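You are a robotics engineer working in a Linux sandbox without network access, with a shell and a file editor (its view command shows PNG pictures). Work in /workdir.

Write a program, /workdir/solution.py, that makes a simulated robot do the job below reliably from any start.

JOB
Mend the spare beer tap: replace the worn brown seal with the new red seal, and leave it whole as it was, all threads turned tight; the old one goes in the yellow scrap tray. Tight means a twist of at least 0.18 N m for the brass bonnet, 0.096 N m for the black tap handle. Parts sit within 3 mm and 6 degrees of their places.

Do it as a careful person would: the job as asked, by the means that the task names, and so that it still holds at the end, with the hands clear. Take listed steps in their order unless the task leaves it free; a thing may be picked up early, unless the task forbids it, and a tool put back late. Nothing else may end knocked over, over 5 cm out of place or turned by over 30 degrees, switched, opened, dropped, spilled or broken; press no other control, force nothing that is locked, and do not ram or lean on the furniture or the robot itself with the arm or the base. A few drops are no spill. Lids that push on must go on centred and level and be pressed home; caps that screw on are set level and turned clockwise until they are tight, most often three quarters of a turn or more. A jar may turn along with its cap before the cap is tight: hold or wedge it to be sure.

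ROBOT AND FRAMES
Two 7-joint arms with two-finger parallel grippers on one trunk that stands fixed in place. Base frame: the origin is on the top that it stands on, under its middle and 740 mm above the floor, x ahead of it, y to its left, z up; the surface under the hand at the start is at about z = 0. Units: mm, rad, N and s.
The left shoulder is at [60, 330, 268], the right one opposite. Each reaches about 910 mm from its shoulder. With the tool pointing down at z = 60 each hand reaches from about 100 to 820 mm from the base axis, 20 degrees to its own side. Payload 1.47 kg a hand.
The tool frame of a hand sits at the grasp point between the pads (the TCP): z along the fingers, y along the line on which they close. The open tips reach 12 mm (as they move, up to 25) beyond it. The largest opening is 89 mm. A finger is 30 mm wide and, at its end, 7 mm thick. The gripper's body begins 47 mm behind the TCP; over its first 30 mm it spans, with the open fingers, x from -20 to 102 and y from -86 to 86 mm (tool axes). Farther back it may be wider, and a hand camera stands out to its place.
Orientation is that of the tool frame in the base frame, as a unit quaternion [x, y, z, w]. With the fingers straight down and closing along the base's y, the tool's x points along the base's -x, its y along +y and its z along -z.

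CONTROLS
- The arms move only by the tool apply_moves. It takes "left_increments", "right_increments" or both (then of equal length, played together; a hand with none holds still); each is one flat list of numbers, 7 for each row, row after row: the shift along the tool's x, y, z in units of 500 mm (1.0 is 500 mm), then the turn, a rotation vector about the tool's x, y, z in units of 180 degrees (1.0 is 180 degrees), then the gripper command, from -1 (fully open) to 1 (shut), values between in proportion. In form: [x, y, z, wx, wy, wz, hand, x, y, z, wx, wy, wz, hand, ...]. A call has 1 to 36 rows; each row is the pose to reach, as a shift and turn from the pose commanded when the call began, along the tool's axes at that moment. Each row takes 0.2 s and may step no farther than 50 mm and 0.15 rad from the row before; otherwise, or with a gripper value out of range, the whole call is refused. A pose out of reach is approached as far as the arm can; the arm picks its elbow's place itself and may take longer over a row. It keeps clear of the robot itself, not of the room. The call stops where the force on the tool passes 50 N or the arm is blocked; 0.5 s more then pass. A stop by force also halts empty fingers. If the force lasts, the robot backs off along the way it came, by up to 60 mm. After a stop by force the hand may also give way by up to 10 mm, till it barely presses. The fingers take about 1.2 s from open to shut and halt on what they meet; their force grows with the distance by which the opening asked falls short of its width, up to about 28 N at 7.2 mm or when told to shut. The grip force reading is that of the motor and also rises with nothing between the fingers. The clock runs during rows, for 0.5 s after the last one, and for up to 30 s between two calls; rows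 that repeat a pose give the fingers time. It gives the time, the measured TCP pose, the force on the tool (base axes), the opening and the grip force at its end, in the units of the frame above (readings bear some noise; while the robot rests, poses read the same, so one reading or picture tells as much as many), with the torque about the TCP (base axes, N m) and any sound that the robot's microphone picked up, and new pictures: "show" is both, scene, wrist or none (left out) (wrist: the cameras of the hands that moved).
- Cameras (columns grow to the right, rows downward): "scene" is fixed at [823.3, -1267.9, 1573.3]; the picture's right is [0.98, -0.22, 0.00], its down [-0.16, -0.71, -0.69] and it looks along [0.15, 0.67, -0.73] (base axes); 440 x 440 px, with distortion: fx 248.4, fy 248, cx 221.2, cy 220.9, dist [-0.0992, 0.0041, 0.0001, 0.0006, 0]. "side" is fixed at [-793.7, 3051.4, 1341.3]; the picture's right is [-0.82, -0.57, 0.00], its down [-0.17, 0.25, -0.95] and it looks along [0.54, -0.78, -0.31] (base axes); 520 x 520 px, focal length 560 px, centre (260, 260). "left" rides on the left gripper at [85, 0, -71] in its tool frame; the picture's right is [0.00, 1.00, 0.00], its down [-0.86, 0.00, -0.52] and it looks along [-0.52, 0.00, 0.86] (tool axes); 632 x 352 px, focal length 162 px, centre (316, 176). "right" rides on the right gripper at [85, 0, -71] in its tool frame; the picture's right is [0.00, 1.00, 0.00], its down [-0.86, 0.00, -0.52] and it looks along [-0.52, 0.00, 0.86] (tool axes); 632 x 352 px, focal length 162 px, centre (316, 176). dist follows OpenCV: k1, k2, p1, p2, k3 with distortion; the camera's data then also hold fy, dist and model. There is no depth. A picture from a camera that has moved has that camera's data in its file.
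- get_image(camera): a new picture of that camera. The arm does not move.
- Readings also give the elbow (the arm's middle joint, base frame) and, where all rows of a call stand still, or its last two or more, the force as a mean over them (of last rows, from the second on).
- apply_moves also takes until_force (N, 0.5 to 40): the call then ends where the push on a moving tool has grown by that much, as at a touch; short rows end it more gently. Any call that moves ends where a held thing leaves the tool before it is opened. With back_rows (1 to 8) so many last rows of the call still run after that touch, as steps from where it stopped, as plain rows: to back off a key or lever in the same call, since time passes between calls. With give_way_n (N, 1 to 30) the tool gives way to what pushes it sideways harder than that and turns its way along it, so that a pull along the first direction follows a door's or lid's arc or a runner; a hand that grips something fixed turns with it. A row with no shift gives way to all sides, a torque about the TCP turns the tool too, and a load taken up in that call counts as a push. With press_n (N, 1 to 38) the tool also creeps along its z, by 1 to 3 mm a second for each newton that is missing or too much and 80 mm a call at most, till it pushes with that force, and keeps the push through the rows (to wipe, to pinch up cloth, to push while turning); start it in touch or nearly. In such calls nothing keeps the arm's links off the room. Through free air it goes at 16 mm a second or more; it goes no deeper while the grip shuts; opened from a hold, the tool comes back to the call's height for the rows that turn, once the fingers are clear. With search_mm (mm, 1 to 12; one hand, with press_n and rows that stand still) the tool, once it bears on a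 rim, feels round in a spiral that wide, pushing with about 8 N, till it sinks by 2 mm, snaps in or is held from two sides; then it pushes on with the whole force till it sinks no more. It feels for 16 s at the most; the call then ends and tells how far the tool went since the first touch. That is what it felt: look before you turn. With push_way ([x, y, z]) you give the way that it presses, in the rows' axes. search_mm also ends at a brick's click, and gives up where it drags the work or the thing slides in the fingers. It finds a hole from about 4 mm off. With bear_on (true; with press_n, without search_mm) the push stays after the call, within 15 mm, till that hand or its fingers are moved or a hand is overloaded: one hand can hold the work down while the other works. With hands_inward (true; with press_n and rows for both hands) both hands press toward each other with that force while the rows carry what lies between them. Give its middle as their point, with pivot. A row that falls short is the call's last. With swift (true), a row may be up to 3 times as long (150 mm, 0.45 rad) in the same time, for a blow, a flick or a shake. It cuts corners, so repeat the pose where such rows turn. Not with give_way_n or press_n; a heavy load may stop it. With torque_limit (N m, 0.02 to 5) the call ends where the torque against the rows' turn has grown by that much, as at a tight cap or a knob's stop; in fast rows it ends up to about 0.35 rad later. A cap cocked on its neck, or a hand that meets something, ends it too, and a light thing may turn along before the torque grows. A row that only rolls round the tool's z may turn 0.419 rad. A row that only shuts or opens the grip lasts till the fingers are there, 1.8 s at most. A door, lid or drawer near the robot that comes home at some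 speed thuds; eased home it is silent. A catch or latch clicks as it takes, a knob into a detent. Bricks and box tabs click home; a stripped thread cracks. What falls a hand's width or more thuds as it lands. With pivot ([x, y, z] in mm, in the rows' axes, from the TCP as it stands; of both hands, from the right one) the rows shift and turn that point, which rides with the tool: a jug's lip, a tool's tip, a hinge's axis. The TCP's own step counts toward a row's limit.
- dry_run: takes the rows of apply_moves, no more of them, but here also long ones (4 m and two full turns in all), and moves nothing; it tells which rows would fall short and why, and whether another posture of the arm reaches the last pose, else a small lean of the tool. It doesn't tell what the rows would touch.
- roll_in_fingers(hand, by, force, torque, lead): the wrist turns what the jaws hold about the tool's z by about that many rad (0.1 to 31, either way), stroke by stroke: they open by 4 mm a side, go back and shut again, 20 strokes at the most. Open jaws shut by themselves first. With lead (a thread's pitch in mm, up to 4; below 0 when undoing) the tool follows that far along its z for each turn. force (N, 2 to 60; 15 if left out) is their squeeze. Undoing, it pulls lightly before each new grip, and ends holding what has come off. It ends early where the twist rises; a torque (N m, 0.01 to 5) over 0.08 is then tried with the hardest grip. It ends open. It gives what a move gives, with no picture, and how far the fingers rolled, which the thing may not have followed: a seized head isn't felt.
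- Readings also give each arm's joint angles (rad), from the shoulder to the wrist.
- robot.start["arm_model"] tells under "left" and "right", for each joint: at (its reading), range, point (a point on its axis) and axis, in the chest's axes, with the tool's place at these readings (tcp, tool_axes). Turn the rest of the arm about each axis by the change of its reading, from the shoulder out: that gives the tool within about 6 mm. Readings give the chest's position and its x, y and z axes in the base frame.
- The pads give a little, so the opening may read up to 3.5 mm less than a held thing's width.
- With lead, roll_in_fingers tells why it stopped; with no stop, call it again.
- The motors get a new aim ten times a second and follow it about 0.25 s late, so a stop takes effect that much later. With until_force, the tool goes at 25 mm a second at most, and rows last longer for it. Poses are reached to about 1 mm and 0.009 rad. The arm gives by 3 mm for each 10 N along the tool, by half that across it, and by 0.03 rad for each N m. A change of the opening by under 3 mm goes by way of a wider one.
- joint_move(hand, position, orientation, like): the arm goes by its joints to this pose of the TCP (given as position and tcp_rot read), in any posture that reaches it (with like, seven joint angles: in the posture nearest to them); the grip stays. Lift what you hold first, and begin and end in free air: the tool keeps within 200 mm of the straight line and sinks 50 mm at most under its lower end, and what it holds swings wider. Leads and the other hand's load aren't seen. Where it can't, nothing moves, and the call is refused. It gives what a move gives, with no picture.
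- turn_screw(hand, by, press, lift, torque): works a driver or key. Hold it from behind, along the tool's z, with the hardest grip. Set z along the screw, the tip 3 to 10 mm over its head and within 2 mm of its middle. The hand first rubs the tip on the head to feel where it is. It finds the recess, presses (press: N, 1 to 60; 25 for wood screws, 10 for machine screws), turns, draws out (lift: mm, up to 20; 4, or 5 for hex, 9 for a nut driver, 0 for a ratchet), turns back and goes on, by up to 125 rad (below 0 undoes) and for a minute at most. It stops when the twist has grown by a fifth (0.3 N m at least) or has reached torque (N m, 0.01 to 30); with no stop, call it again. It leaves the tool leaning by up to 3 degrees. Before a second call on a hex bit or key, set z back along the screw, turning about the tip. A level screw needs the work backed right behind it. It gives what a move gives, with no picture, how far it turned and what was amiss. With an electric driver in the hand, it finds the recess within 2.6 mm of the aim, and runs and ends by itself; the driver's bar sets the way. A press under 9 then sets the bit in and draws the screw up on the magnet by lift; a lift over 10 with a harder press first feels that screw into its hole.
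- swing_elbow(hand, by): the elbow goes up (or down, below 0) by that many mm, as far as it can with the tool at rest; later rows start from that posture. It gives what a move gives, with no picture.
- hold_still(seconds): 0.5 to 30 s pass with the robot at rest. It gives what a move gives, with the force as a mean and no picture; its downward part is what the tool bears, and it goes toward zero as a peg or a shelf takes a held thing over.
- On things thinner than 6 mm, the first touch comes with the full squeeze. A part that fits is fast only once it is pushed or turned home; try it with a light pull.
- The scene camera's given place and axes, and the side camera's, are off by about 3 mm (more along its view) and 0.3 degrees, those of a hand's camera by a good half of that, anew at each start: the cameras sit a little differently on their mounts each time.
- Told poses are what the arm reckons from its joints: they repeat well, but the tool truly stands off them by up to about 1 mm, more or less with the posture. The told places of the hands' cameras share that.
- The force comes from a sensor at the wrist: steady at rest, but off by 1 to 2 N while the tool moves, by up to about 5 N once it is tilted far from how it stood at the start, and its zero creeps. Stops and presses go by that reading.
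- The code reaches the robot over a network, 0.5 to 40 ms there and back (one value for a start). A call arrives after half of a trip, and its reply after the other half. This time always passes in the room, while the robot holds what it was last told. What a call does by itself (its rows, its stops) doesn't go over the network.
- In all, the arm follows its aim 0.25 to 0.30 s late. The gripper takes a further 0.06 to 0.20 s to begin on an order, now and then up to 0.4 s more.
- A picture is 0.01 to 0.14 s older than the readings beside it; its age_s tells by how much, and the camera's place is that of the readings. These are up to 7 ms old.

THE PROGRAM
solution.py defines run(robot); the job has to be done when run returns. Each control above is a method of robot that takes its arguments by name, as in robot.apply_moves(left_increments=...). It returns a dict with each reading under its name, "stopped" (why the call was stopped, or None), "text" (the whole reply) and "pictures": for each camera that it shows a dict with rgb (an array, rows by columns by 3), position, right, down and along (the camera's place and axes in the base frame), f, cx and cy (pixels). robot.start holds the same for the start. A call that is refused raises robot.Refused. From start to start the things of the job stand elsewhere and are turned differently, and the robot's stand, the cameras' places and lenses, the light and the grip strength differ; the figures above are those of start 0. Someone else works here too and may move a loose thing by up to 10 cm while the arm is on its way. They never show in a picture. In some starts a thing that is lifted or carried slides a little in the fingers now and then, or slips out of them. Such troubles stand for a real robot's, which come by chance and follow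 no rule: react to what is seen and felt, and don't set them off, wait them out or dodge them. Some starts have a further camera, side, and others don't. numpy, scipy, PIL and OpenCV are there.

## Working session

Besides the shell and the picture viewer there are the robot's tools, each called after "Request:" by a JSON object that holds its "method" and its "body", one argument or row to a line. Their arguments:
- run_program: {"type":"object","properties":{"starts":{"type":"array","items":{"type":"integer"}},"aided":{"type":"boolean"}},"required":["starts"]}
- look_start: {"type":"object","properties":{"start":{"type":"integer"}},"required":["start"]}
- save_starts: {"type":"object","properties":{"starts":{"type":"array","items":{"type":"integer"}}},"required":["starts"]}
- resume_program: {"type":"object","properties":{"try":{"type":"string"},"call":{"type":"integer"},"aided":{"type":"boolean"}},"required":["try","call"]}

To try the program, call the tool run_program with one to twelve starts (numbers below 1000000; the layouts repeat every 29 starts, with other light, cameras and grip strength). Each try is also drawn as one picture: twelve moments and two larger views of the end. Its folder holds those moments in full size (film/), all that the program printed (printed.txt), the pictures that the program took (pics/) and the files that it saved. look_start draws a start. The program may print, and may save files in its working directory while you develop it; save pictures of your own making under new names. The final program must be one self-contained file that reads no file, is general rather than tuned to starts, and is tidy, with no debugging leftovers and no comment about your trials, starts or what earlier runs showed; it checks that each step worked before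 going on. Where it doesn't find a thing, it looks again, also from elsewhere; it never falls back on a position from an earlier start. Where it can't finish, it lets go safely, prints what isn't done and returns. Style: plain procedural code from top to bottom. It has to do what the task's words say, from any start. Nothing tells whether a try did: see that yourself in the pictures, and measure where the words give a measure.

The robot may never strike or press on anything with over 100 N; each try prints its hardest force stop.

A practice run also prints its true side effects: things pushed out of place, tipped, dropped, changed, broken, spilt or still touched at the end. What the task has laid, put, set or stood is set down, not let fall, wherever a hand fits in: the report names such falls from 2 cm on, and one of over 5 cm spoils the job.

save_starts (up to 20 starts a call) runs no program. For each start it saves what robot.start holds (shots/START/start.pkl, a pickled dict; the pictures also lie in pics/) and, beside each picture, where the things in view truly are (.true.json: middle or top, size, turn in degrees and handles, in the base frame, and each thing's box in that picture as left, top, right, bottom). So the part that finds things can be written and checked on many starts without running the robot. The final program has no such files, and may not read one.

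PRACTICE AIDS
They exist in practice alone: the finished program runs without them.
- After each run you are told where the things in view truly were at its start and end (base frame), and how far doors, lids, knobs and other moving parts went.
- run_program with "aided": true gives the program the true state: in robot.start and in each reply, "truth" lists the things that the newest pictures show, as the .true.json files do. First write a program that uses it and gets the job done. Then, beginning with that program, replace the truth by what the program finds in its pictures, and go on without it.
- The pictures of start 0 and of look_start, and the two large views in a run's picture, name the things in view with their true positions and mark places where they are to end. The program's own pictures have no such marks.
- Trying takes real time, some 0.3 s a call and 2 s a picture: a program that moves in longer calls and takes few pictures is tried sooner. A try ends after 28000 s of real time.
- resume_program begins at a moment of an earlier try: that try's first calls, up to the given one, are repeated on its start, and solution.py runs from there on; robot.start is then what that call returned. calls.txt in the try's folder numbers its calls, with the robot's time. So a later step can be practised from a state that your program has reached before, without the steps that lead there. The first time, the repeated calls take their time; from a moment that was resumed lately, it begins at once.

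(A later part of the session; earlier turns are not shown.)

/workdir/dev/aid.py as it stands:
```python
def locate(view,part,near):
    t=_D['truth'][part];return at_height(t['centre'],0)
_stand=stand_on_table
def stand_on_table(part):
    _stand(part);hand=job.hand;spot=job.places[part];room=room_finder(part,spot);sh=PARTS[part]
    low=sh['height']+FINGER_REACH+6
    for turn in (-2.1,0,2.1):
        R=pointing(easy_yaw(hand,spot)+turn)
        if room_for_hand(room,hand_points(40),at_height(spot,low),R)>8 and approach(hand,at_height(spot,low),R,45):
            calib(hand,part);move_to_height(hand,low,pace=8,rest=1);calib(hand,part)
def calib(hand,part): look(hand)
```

```bash
cd /workdir; ls; cat dev/mk.sh; wc -l dev/src/*; cat dev/dump.py
```

```text
dev
pics
runs
shots
solution.py
src
src_aided_backup
src_v016
src_v018
src_v020
src_v023
src_v025
src_v028
start0
view
#!/bin/bash
cd /workdir
case $1 in
 aid) cat src/*.py dev/aid.py dev/trace.py > solution.py;;
 dev) cat src/*.py $2 dev/trace.py > solution.py;;
 final) cat src/*.py > solution.py;;
esac
python3 -c "import ast;ast.parse(open('solution.py').read())" && wc -l solution.py

# practice only: leave parts by the tray's walls, then recover them
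def _dump():
    rng=_dump.rng;hand,part=job.load.hand,job.load.part
    for _ in range(200):
        r=PARTS[part]['width']/2+4
        off=np.array([60-r,45-r])*rng.choice([-1,1],2)
        if part=='bonnet': off=off*rng.uniform(0.2,0.9,2)
        elif rng.random()<.4: off[rng.integers(2)]*=rng.random()
        spot=at_height(job.tray.middle[:2]+off@job.tray.axes,0)
        rot=pointing(rng.uniform(0,6.28),-0.95 if part=='bonnet' else 0)
        pos=spot-rot.apply(waist_of(part,job.load));pos[2]=(44 if part=='bonnet' else 29)+tip_drop(rot)
        if any(ways_to_reach(part,[hand],[(0,pos,rot)],1)) and approach(hand,pos,rot,0): break
    else: return stand_on_table()
    release(hand);lose(part,spot);print('DUMP',part,np.round(off))
def run(robot):
    begin(robot)
    _dump.rng=np.random.default_rng(int(robot.start['pictures']['left']['rgb'].sum())%100003)
    try:
        persist(survey);persist(feel_axis);persist(carry,'handle',stand_on_table);persist(align_cameras)
        for part in ('bonnet','washer'):
            persist(carry,part,_dump);persist(carry,part,stand_on_table);print('RECOVERED',part)
    except Unfinished as e: print('FAILED',e)
    persist(clear_hands)
_QUIET=Truewc: 'dev/src/*': No such file or directory
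```

```bash
cd /workdir/dev; ls src; cat src/10_head* src/20_arm*
```

```text
ls: cannot access 'src': No such file or directory
cat: 'src/10_head*': No such file or directory
cat: 'src/20_arm*': No such file or directory
```

```bash
cd /workdir; wc -l src/*; cat src/10_head* src/20_arm*
```

```text
   90 src/10_head.py
  307 src/20_arm.py
  129 src/30_see.py
   95 src/35_fit.py
  244 src/40_map.py
  221 src/50_find.py
  500 src/70_work.py
 1586 total
"""Mend the spare beer tap.

The tap's stem carries, from the bottom up, a seal, a white washer, the brass
bonnet and the black handle. One hand takes them off and stands them on the
table, lays the worn seal in the scrap tray, and builds the stack up again on
the new seal. Lengths are in mm, angles in rad, places in the base frame.
"""
from collections import namedtuple
from functools import partial
from itertools import groupby, islice, product
from types import SimpleNamespace

import cv2
import numpy as np
from scipy import ndimage, optimize
from scipy.spatial.transform import Rotation

HANDS = ("right", "left")
UP = np.array([0.0, 0.0, 1.0])
FULL_OPENING = 88.7
FINGER_REACH = 25.0         # from the TCP to the finger tips
FINGER_ROOM = 13.0          # the jaws open this much wider than a part
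WALL_JAWS = 13.0            # their opening round a ring's wall
TIP_CLEARANCE = 1.6         # of the finger tips over the table
AMPLE_ROOM = 5.0            # round the hand, by the map
SCANT_ROOM = -4.0           # the map makes things a little larger than they are
TRAVEL_HEIGHT = 290.0
SWING_HEIGHT = 400.0        # for wide swings of an arm, and for standing aside
SWING_REACH = 430.0
ARM_ROOM = 180.0            # the least between a wrist and the other arm's upright
LEANS = (0.0, 0.35, -0.35, 0.6, -0.6, 0.75, -0.82, -0.97)    # below 0, the hand's camera is uppermost
EASY_LEANS = (-0.55, 0.6)
YAWS = np.radians(np.arange(0, 360, 15))

PITCH = 1.5                 # of both threads
THREAD_LENGTH = 4.5
STROKE = np.radians(285)    # one turn of the wrist between two grips
STEM_TOP = 147.0
PLATE_TOP = 5.0
TRAY_SIZE = (120.0, 90.0, 26.0)
TRAY_FLOOR = 4.0

# grip: height of the TCP over the part's foot; slide: how far it may slide and still be held;
# waist: where along it a toppled part is gripped; rests: (tilt, height of the waist) in which it
# can lie on the table; settle: from how much more tilt it falls into such a rest;
# seat: height of its foot on the tap; perches: heights at which to feel for it if it is loose on the stem;
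# twist: what makes its thread tight (N m); outline: (height, radius) from the foot up;
# bores: radii of the holes in its foot and its top; likeness: how much of the outline must be seen.
RING = dict(width=22.0, height=8.0, grip=26.6, slide=7.0,
            waist=4.0, rests=[(0.0, 4.0), (np.pi / 2, 11.0)], settle=0.7,
            outline=[(0, 11.2), (8, 11.2)], bores=(5.4, 5.4), likeness=0.75)
PARTS = {
    "handle": dict(width=26.7, height=96.0, grip=78.0, slide=32.0,
                   waist=66.0, rests=[(0.0, 66.0), (1.505, 13.0)], settle=0.0,
                   seat=138.0, perches=[142.5], twist=0.096,
                   outline=[(15, 8.5), (28, 8.5), (57, 12.3), (74, 13.2), (86, 12.6), (93.4, 10.5)],
                   bores=(0.0, 0.0), likeness=0.62),
    "bonnet": dict(width=33.0, height=27.0, grip=30.0, slide=14.0,
                   waist=14.0, rests=[(0.0, 14.0), (np.pi / 2, 16.5), (np.pi, 13.5)], settle=0.35,
                   seat=100.8, perches=[129.0, 105.5], twist=0.18,
                   outline=[(0, 16.3), (20.4, 16.6), (27.5, 13.4)], bores=(12.6, 6.0), likeness=0.7),
    "washer": dict(RING, seat=116.0, perches=[138.0, 127.0, 116.0]),
    "worn seal": dict(RING, seat=108.0, perches=[138.0, 123.0, 108.0]),
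    "new seal": dict(RING, seat=108.0, perches=[138.0, 123.0, 108.0]),
}

CELL = 4.0                  # of the map of the table
MAP_X = np.arange(0.0, 720.0, CELL)
MAP_Y = np.arange(-900.0, 900.0, CELL)
MAP_LEVELS = np.array([0.0, 12.0, 21.0, 30.0, 50.0, 70.0, 100.0, 140.0, 190.0])
TALLEST = 270.0
LOW_THINGS = {"table": 0.0, "new seal": 8.0, "peg board": 20.0, "tray": TRAY_SIZE[2]}

Pose = namedtuple("Pose", "foot upward")    # of a part: the middle of its underside, and its axis

job = SimpleNamespace()     # all that is known of the robot and the table


class Unfinished(Exception):
    """The job cannot go on."""


class Setback(Exception):
    """A step went wrong in a way that allows another try."""


class OutOfReach(Setback):
    """An arm fell short of its aim."""


# ---------------------------------------------------------------- the arms

def first(items):
    return items[0]


def at_height(place, height):
    return np.array([place[0], place[1], height], float)


def apart(one, another):
    """Distance as seen from above."""
    return np.linalg.norm(np.asarray(one)[..., :2] - np.asarray(another)[..., :2], axis=-1)


def wrapped(angle):
    return (angle + np.pi) % (2 * np.pi) - np.pi


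def pointing(yaw, lean=0.0):
    """Fingers down, leant about the line on which they close, then turned about the vertical."""
    return Rotation.from_euler("ZY", [yaw, np.pi - lean])


def heading(direction):
    return np.arctan2(direction[1], direction[0])


def compass(count):
    """So many level directions, evenly spread."""
    angles = np.linspace(0, 2 * np.pi, count, endpoint=False)
    return np.c_[np.cos(angles), np.sin(angles), np.zeros(count)]


def other(hand):
    return HANDS[1 - HANDS.index(hand)]


def shoulder(hand):
    return job.arms[hand]["point"][0]


def easy_yaw(hand, place):
    """The yaw at which the wrist is in the middle of its range."""
    return heading(shoulder(hand)[:2] - place[:2])


def arm_chain(hand, joints):
    """Tool position and axes, and each joint's point and axis, at these joint angles."""
    arm = job.arms[hand]
    turn, shift = np.eye(3), job.chest
    points, axes = [], []
    for point, axis, change in zip(arm["point"], arm["axis"], joints - arm["at"]):
        points.append(turn @ point + shift)
        axes.append(turn @ axis)
        step = cv2.Rodrigues(axes[-1] * change)[0]
        turn, shift = step @ turn, step @ (shift - points[-1]) + points[-1]
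    return turn @ arm["tcp"] + shift, turn @ arm["tool_axes"].T, np.array(points), np.array(axes)


def posture(hand, position, rotation):
    """Elbow-up joint angles for a pose, well within the joints' ranges, or None."""
    arm = job.arms[hand]
    joints = np.array([heading(position - shoulder(hand)) * arm["axis"][0][2], -0.1, 0, 2.2, 0, 1.04, 0])
    moving = [0, 1, 3, 4, 5, 6]
    for _ in range(30):
        tcp, tool_axes, points, axes = arm_chain(hand, joints)
        turn = Rotation.from_matrix(rotation.as_matrix() @ tool_axes.T).as_rotvec()
        miss = np.r_[(position - tcp) / 300, turn]
        if np.abs(miss).max() < 2e-3:
            joints[6] = wrapped(joints[6])
            spare = np.minimum(joints - arm["range"][:, 0], arm["range"][:, 1] - joints)
            easy = spare.min() > 0.1 and spare[6] > 0.3 and joints[3] > 0.8 and joints[5] > 0.15
            return joints if easy else None
        jacobian = np.c_[np.cross(axes, tcp - points) / 300, axes][moving].T
        step = np.linalg.solve(jacobian.T @ jacobian + 1e-3 * np.eye(6), jacobian.T @ miss)
        joints[moving] += step / max(1.0, np.abs(step[:5]).max() / 0.3)
    return None


def measured(hand):
    return np.array(job.reading[hand + "_position"], float), Rotation.from_quat(job.reading[hand + "_tcp_rot"])


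def tcp_height(hand):
    return job.reading[hand + "_position"][2]


def opening(hand):
    return job.reading[hand + "_opening"]


def lose(part, place):
    """Note that a part is gone and has to be looked for, at this place first."""
    job.load = None
    job.on_tap.discard(part)
    job.places[part] = Pose(at_height(place, 0), UP)
    job.missing.add(part)
    job.dropped.add(part)


def check_outcome(trouble, kind=Setback):
    """Raise a Setback if the carried part has left the fingers, or the last move met with this trouble."""
    load = job.load
    if trouble or load and job.reading[load.hand + "_finger_force"] < 10:
        job.reading = job.robot.hold_still(seconds=1.0)
    if load and opening(load.hand) < load.width - 6:
        lose(load.part, measured(load.hand)[0])
        raise Setback(f"the {load.part} slipped out of the fingers")
    if trouble:
        raise kind(trouble)


def rolled_since(rotation, hand):
    """How far the hand has rolled clockwise from this orientation."""
    return ((rotation.inv() * measured(hand)[1]).as_rotvec()[2] + 0.5) % (2 * np.pi) - 0.5


def move(hand, position=None, roll=0.0, pace=40.0, roll_pace=0.145, rest=0, **options):
    """Go straight to a position while rolling about the tool's z, by so much a row.

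    Returns whether a limit among the options (until_force, torque_limit) ended the move.
    """
    start, rotation = job.aims[hand]
    way = np.zeros(3) if position is None else position - start
    steps = int(np.clip(np.ceil(max(np.linalg.norm(way) / pace, abs(roll) / roll_pace)), 1, 36 - rest))
    whole = np.r_[rotation.inv().apply(way) / 500, 0, 0, roll / np.pi]
    shares = np.minimum(np.arange(1, steps + rest + 1) / steps, 1)
    rows = np.c_[np.outer(shares, whole), np.full(len(shares), job.grips[hand])]
    job.reading = job.robot.apply_moves(**{hand + "_increments": rows.ravel().tolist()}, **options)

    stop = job.reading["stopped"] or ""
    touched, twisted = "as much as was asked" in stop, "torque grew" in stop
    trouble, kind = "" if touched or twisted else stop, Setback
    if "out of reach" in job.reading["text"]:
        trouble, kind = f"the {hand} hand could not reach", OutOfReach
    if touched:
        gone = measured(hand)[0] - start
        way = way * (gone @ way) / max(way @ way, 1e-9)
        if np.linalg.norm(gone - way) > 0.9:    # the hand has given way to the side
            way = gone
    if twisted:
        way, roll = way * rolled_since(rotation, hand) / roll, rolled_since(rotation, hand)
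    turned = rotation * Rotation.from_rotvec(roll * UP)
    pivot = options.get("pivot", np.zeros(3))
    job.aims[hand] = measured(hand) if trouble else (start + way + rotation.apply(pivot) - turned.apply(pivot), turned)
    check_outcome(trouble, kind)
    return touched or twisted


def move_to_height(hand, height, **how):
    return move(hand, at_height(job.aims[hand][0], height), **how)


def rise(hand, by, **how):
    return move(hand, job.aims[hand][0] + by * UP, **how)


def lower_load(height):
    """Lower the carrying hand till its load rests on something. Returns how far over this height that is."""
    hand, over = job.load.hand, np.inf
    while move_to_height(hand, height - 8, pace=1.3, until_force=3):
        before, over = over, tcp_height(hand) - height
        if over < 1.5 or before - over < 0.7:
            break
        rise(hand, 1.5)
    return tcp_height(hand) - height


def draw_out(hand, position):
    """Go slowly to a position, a little more firmly each time that the load rubs. Returns whether it got there."""
    return not all(move(hand, position, pace=4, until_force=force) for force in (8, 10, 14, 18))


def set_jaws(hand, width):
    job.grips[hand] = float(np.clip(1 - 2 * width / FULL_OPENING, -1, 1))
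    move(hand)
    if opening(hand) < width - 2:
        move(hand, rest=2)


def shut_on(hand, part):
    """Shut the jaws and tell whether they met something as wide as this part."""
    width = PARTS[part]["width"]
    set_jaws(hand, 0)
    if opening(hand) > width + 2:
        move(hand, rest=2)
    return width - 3.5 < opening(hand) < width + 2


def hold(hand, part, pose):
    """Note that the hand has gripped a part at this pose, and how the part lies in the tool frame."""
    position, rotation = job.aims[hand]
    job.load = SimpleNamespace(hand=hand, part=part, width=opening(hand),
                               foot=rotation.inv().apply(pose.foot - position), upward=rotation.inv().apply(pose.upward))
    job.places.pop(part, None)
    job.sightings.pop(part, None)
    job.missing.discard(part)


def release(hand):
    job.load = None
    if job.grips[hand] == 1:
        set_jaws(hand, opening(hand) + FINGER_ROOM)


def over_table(place):
    return at_height(place, max(place[2], TRAVEL_HEIGHT))


def withdraw(hand):
    """Back out the way the hand came, then go up to the height for travelling, sidling to where the arm can."""
    if hand in job.ways_out:
        move(hand, job.ways_out.pop(hand), pace=20)
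    try:
        if job.aims[hand][0][2] < TRAVEL_HEIGHT - 5:
            move_to_height(hand, TRAVEL_HEIGHT, pace=30)
    except OutOfReach:
        easier = at_height(shoulder(hand) + [350, 0, 0] - job.aims[hand][0], 0)
        move(hand, job.aims[hand][0] + 25 * easier / np.linalg.norm(easier), pace=5, until_force=4)
        raise


def joint_move(hand, position, rotation, joints):
    """Go to a pose in the posture nearest to these joint angles. Returns whether the arm found a way."""
    try:
        job.reading = job.robot.joint_move(hand=hand, position=position.tolist(),
                                           orientation=rotation.as_quat().tolist(), like=joints.tolist())
    except job.robot.Refused:
        return False
    job.aims[hand] = measured(hand) if job.reading["stopped"] else (position, rotation)
    check_outcome(job.reading["stopped"])
    return True


def stations(hand, position, joints, least_legs):
    """(position, rotation, joint angles) that split a swing into legs which neither bow out far nor dip."""
    start = np.array(job.reading[hand + "_joint angles"])
    bow = arm_chain(hand, (start + joints) / 2)[0] - (measured(hand)[0] + position) / 2
    legs = int(np.ceil(np.sqrt(max(np.linalg.norm(bow[:2]) / 80, -bow[2] / 10, least_legs ** 2))))
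    for station in np.linspace(start, joints, legs + 1)[1:-1]:
        tcp, tool_axes, _, _ = arm_chain(hand, station)
        drawn_in = shoulder(hand) + (tcp - shoulder(hand)) * min(1, SWING_REACH / apart(tcp, shoulder(hand)))
        yield at_height(drawn_in, SWING_HEIGHT), Rotation.from_matrix(tool_axes), station


def swing_to(hand, position, rotation):
    """Go by the joints to a pose high over the table. Returns whether the arm could."""
    joints = posture(hand, position, rotation)
    if joints is None:
        return False
    withdraw(hand)
    for least_legs in (1, 3):
        for station in stations(hand, position, joints, least_legs):
            joint_move(hand, *station)
        if joint_move(hand, position, rotation, joints):
            return True
    return False


def stand_aside(hand):
    """Take a hand out of the other one's way, to its own side."""
    for reach in (420, 320):
        place = at_height(shoulder(hand) + [100, np.sign(shoulder(hand)[1]) * reach, 0], SWING_HEIGHT)
        if hand not in job.aside and swing_to(hand, place, pointing(easy_yaw(hand, place))):
            job.aside.add(hand)


def lead_in(position, rotation):
    """The point from which the hand goes along its fingers to a low position."""
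    return position - 90 * rotation.apply(UP)


def has_posture_for(hand, position, rotation):
    """Whether an arm can take up a low pose, and those on its way down to it."""
    entry = lead_in(position, rotation)
    if apart(position - 250 * rotation.apply(UP), shoulder(other(hand))) < ARM_ROOM:
        return False
    return all(posture(hand, point, rotation) is not None for point in (position, entry, over_table(entry)))


def travel(hand, place, rotation):
    """Go over the table to above a place. Returns whether the arm could."""
    stand_aside(other(hand))
    job.aside.discard(hand)
    return swing_to(hand, over_table(place), rotation)


def in_reach(hand, waypoints):
    start, rotation = job.aims[hand]
    rows = [np.r_[rotation.inv().apply(point - start) / 500, 0, 0, 0, job.grips[hand]] for point in waypoints]
    return "every row is in reach" in job.robot.dry_run(**{hand + "_increments": np.ravel(rows).tolist()})["text"]


def approach(hand, position, rotation, short):
    """Come to so far short of a pose on the table, minding a touch. Returns whether the way was free."""
    entry = lead_in(position, rotation)
    if travel(hand, entry, rotation) and in_reach(hand, [entry, position, entry, job.aims[hand][0]]):
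        move_to_height(hand, max(entry[2], 150), pace=30)
        if not move(hand, entry, pace=5, until_force=4):
            job.ways_out[hand] = entry
            if not move(hand, position - short * rotation.apply(UP), pace=5, rest=1, until_force=4):
                return True
    job.mishaps.append((position, rotation))
    return False
```

```bash
cd /workdir; cat src/30_see* src/35_fit*
```

```text
# ---------------------------------------------------------------- pictures

def project(view, points):
    """Column and row of base-frame points; far outside the picture for points behind the camera."""
    local = (np.asarray(points, float) - view.position) @ view.axes.T
    depth = local[..., 2:]
    return np.where(depth > 1, view.centre + view.focal * local[..., :2] / np.maximum(depth, 1), -1e4)


def on_plane(view, pixels, height):
    """Where the rays through these pixels meet a level plane."""
    flat = (np.asarray(pixels, float) - view.centre) / view.focal
    rays = flat @ view.axes[:2] + view.axes[2]
    return view.position + rays * (height - view.position[2]) / np.minimum(rays[..., 2:], -1e-3)


def marked(mask, pixels):
    """The mask's value at these pixels; False outside the picture."""
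    columns, rows = np.moveaxis(np.rint(pixels).astype(int), -1, 0)
    inside = (columns >= 0) & (columns < mask.shape[1]) & (rows >= 0) & (rows < mask.shape[0])
    return inside & mask[np.where(inside, rows, 0), np.where(inside, columns, 0)]


def gripper_boxes(width):
    """The gripper at this opening as boxes in the tool frame: fingers, knuckles and body."""
    half = width / 2
    reach = FINGER_REACH - 13 * (width / FULL_OPENING) ** 3
    boxes = []
    for side in (1, -1):
        boxes += [((-15, 15), (side * half, side * (half + 7)), (reach - 15, reach)),
                  ((-15, 15), (side * half, side * (half + 13)), (reach - 36, reach - 15)),
                  ((-17, 17), (side * half, side * (half + 27)), (reach - 52, reach - 36)),
                  ((-19, 19), (side * min(half, 20), side * (half + 42)), (-47, reach - 52))]
    return boxes + [((-20, 20), (-half - 48, half + 48), (-77, -47)), ((-38, 38), (-66, 66), (-150, -77))]


def load_points():
    """Points round the carried part, in the tool frame."""
    load = job.load
    circle = Rotation.align_vectors([load.upward], [UP])[0].apply(compass(12))
    return np.concatenate([[load.foot], *(load.foot + height * load.upward + radius * circle
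                                          for height, radius in PARTS[load.part]["outline"])])


def unhidden(view, hand):
    """Mask of the pixels that the hand's own gripper and its load leave free."""
    position, rotation = measured(hand)
    mask = np.ones(view.rgb.shape[:2], np.uint8)
    solids = [np.array(np.meshgrid(*box), float).reshape(3, -1).T for box in gripper_boxes(opening(hand))[:-1]]
    for corners in solids + ([load_points()] if job.load and job.load.hand == hand else []):
        pixels = project(view, position + rotation.apply(corners))
        cv2.fillConvexPoly(mask, cv2.convexHull(pixels.astype(np.int32)), 0)
    mask[int(project(view, position + rotation.apply([38, 0, -52]))[1]):] = 0
    return ndimage.binary_erosion(mask, iterations=2, border_value=1)


def make_view(hand, picture):
    """A hand camera's picture, with its colours reckoned against those of the table top.

    light is the log of the brightness; red and blue are those channels' logs over the green one's.
    grain is the direction of the edges, as a vector at twice their angle.
    """
    view = SimpleNamespace(rgb=picture["rgb"], tool=measured(hand), masks={})
    view.axes = np.array([picture["right"], picture["down"], picture["along"]], float)
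    view.position = np.array(picture["position"], float) + view.tool[1].apply(job.camera_shifts[hand])
    view.focal = np.array([picture["f"], picture.get("fy", picture["f"])])
    view.centre = np.array([picture["cx"], picture["cy"]]) - 0.5
    if picture.get("dist") is not None:
        lens = np.array([[view.focal[0], 0, view.centre[0]], [0, view.focal[1], view.centre[1]], [0, 0, 1]])
        view.rgb = cv2.undistort(view.rgb, lens, np.array(picture["dist"], float))
    view.free = unhidden(view, hand)

    view.tones = cv2.GaussianBlur(view.rgb.astype(np.float32), (0, 0), 0.6)
    logs = np.log(view.tones + 8)
    slopes = (cv2.Scharr(logs, -1, 1, 0) + 1j * cv2.Scharr(logs, -1, 0, 1)) / 32
    grain = -(slopes ** 2).sum(axis=2) / ((np.abs(slopes) ** 2).sum(axis=2) + 0.08 ** 2)
    view.grain = np.dstack([grain.real, grain.imag]).astype(np.float32)

    colours = np.dstack([logs[..., 1], logs[..., 0] - logs[..., 1], logs[..., 2] - logs[..., 1]])
    grid = np.mgrid[100:460:6, -300:300:6, 0:1].reshape(3, -1).T + [0, view.position[1], 0]
    pixels = project(view, grid)
    columns, rows = np.rint(pixels[marked(view.free, pixels)]).astype(int).T
    samples = colours[rows, columns]
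    if hand in job.table_colours:
        samples = samples[np.abs(samples - job.table_colours[hand])[:, 1:].max(axis=1) < 0.1]
    if len(samples) > 100:
        job.table_colours[hand] = np.median(samples, axis=0)
    table_colour = job.table_colours.get(hand, np.median(colours[view.free], axis=0))
    view.light, view.red, view.blue = np.moveaxis(colours - table_colour, -1, 0)
    return view


def look(hand):
    return make_view(hand, job.robot.get_image(camera=hand)["pictures"][hand])


def coloured_like(view, thing):
    """Mask of the pixels that have this thing's colour."""
    if thing in view.masks:
        return view.masks[thing]
    light, red, blue = view.light, view.red, view.blue
    if thing == "table":
        mask = (light > -0.75) & (red > -0.08) & (red < 0.07) & (np.abs(blue) < 0.14)
    elif thing == "tray":
        mask = (blue < -0.4) & (red < 0.06) & (red > -0.15)
    elif thing == "peg board":
        mask = (light > -0.9) & (red > 0.06) & (red < 0.22) & (np.abs(blue) < 0.14)
    elif thing == "black":
        mask = (light < -0.7) & (red < 0.06) & (blue > -0.03)
    elif thing == "handle":
        mask = (light < -0.55 + np.maximum(blue, 0)) & (red < 0.09) & (blue > -0.14)
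    elif thing == "bonnet":
        mask = (blue < -0.16) & (red > -0.15 * blue - 0.03) & (red < 0.45)
        glints_and_hollows = (light > 0.25) | (light < -0.9) & (red > 0.1)
        mask |= glints_and_hollows & ndimage.binary_dilation(ndimage.binary_opening(mask), iterations=5)
        mask = ndimage.binary_closing(mask)
    elif thing == "washer":
        mask = (light > -0.55) & (blue - red > 0.27) & (red < -0.05)
    elif thing == "worn seal":
        mask = (light < -0.55) & (red > -0.05) & (red < 0.33) & (blue > -0.3)
        amid_yellow = ndimage.binary_fill_holes(coloured_like(view, "tray"))
        mask &= amid_yellow | ndimage.binary_dilation(mask & (red > 0) & (blue + red > 0.11), iterations=4)
    else:
        mask = (red > 0.3) & (blue > -0.1)
        sheen = (red > 0.15) & (red + blue > 0.48)
        mask |= sheen & ndimage.binary_dilation(mask & (red > 0.6), iterations=8)
    return view.masks.setdefault(thing, mask & view.free)


# ---------------------------------------------------------------- fitting a part's shape to a picture

def visible_edges(part, pose, eye, streaks=0):
    """The curves that a part shows to an eye.

    Its outline comes first, then so many streaks along its wall, then the rim of its nearer end and its holes.
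    """
    shape = PARTS[part]
    heights, radii = np.array(shape["outline"], float).T
    far_bore, bore = shape["bores"]
    if (eye - pose.foot) @ pose.upward < 0:
        pose = Pose(pose.foot + heights[-1] * pose.upward, -pose.upward)
        heights, radii, bore, far_bore = heights[-1] - heights[::-1], radii[::-1], far_bore, bore
    top = heights[-1]
    level = (eye - pose.foot) @ pose.upward
    toward = eye - pose.foot - level * pose.upward
    distance = np.linalg.norm(toward)
    slopes = np.diff(radii) / np.diff(heights)
    grazing = np.arccos(np.clip((radii[:-1] + slopes * (level - heights[:-1])) / distance, -1, 1))
    angles = np.r_[np.pi * (level < heights[0]), grazing.repeat(2), np.pi * (level > top)]
    outermost = (np.r_[angles[1:], 1] > 0) & (np.r_[0, 0, angles[1:-1]] < np.pi) | (level <= top)
    half = np.c_[heights.repeat(2), radii.repeat(2), angles][outermost]
    paths = [np.r_[half[::-1] * [1, 1, -1], half]]
    barrel = np.diff(heights).argmax()
    for angle in np.linspace(-0.6, 0.6, streaks) * grazing[barrel] if grazing[barrel] > 0.5 else []:
        paths.append(np.c_[heights[barrel:barrel + 2] + [1.5, -1.5], radii[barrel:barrel + 2], [angle] * 2])
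    if bore and level > top:
        paths += [np.array([(top, radii[-1], -grazing[-1]), (top, radii[-1], grazing[-1])]),
                  np.array([(top, bore, -np.pi), (top, bore, np.pi)])]
        offset = top * distance / level
        hidden = np.arccos(np.clip((bore ** 2 - far_bore ** 2 - offset ** 2) / (2 * far_bore * offset), -1, 1))
        if far_bore <= bore and hidden < np.pi:
            paths.append(np.array([(0, far_bore, hidden), (0, far_bore, 2 * np.pi - hidden)]))
    frame = np.array([toward / distance, np.cross(pose.upward, toward) / distance, pose.upward])
    curves = []
    for path in paths:
        steps = np.diff(path, axis=0)
        along = np.r_[0, np.cumsum(np.hypot(steps[:, 0], steps[:, 1]) + path[1:, 1] * np.abs(steps[:, 2]))]
        stations = np.linspace(0, along[-1], int(along[-1]) + 2)
        height, radius, angle = (np.interp(stations, along, values) for values in path.T)
        curves.append(pose.foot + np.c_[radius * np.cos(angle), radius * np.sin(angle), height] @ frame)
    return curves


def either_side(view, curves, shifts, gap):
    """For each shift of the curves, the pixels that lie so far inside and outside them, where they are in sight."""
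    points = np.concatenate(curves)
    normals = np.concatenate([np.gradient(project(view, curve), axis=0)[:, ::-1] * [1, -1] for curve in curves])
    normals /= np.linalg.norm(normals, axis=1, keepdims=True) + 1e-9
    shown = marked(view.free, project(view, points))
    pixels = project(view, points[shown] + shifts[:, None])
    return pixels + gap * normals[shown], pixels - gap * normals[shown]


def colour_match(view, part, pose, shifts):
    """For each shift of a part, the share of its outline that has the part's colour inside and another outside."""
    outline = visible_edges(part, pose, view.position)[0]
    depth = max((pose.foot - view.position) @ view.axes[2], 50)
    gap = max(0.1 * PARTS[part]["width"] * view.focal[0] / depth, 1.4)
    inside, outside = either_side(view, [outline], shifts, gap)
    mask = coloured_like(view, part)
    return (marked(mask, inside) & ~marked(mask, outside)).sum(axis=1) / max(inside.shape[1], 0.8 * len(outline))


def edge_match(view, part, pose, shifts):
    """For each shift of a part, how sharply the picture changes across the part's edges."""
    sides = either_side(view, visible_edges(part, pose, view.position), shifts, 0.7)
    if not sides[0].size:
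        return np.zeros(len(shifts))
    inside, outside = (cv2.remap(view.tones, pixels.astype(np.float32), None, cv2.INTER_CUBIC,
                                 borderMode=cv2.BORDER_REPLICATE) for pixels in sides)
    return np.sqrt(np.linalg.norm(inside - outside, axis=-1)).mean(axis=1)


def grain_match(view, part, pose, shifts):
    """For each shift of a part, the length in pixels over which its edges and streaks run with the picture's grain."""
    curves = visible_edges(part, pose, view.position, streaks=5)
    points = np.concatenate(curves)
    steps = np.concatenate([np.gradient(project(view, curve), axis=0) @ [1, 1j] for curve in curves])
    wanted = steps ** 2 / (np.abs(steps) + 1e-9) * marked(view.free, project(view, points))
    wanted[len(curves[0]):] *= 0.4
    grain = cv2.remap(view.grain, project(view, points + shifts[:, None]).astype(np.float32), None, cv2.INTER_LINEAR)
    return grain[..., 0] @ wanted.real + grain[..., 1] @ wanted.imag


def best_fit(match, view, part, pose, span, steps):
    """Slide a part about on its level, within span and in ever finer steps. Returns the best match and its pose."""
    for step in steps:
        ticks = np.arange(-span, span + step / 2, step)
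        shifts = np.array(np.meshgrid(ticks, ticks, [0.0])).reshape(3, -1).T
        scores = match(view, part, pose, shifts)
        pose, span = Pose(pose.foot + shifts[scores == scores.max()].mean(axis=0), pose.upward), step
    return scores.max(), pose
```

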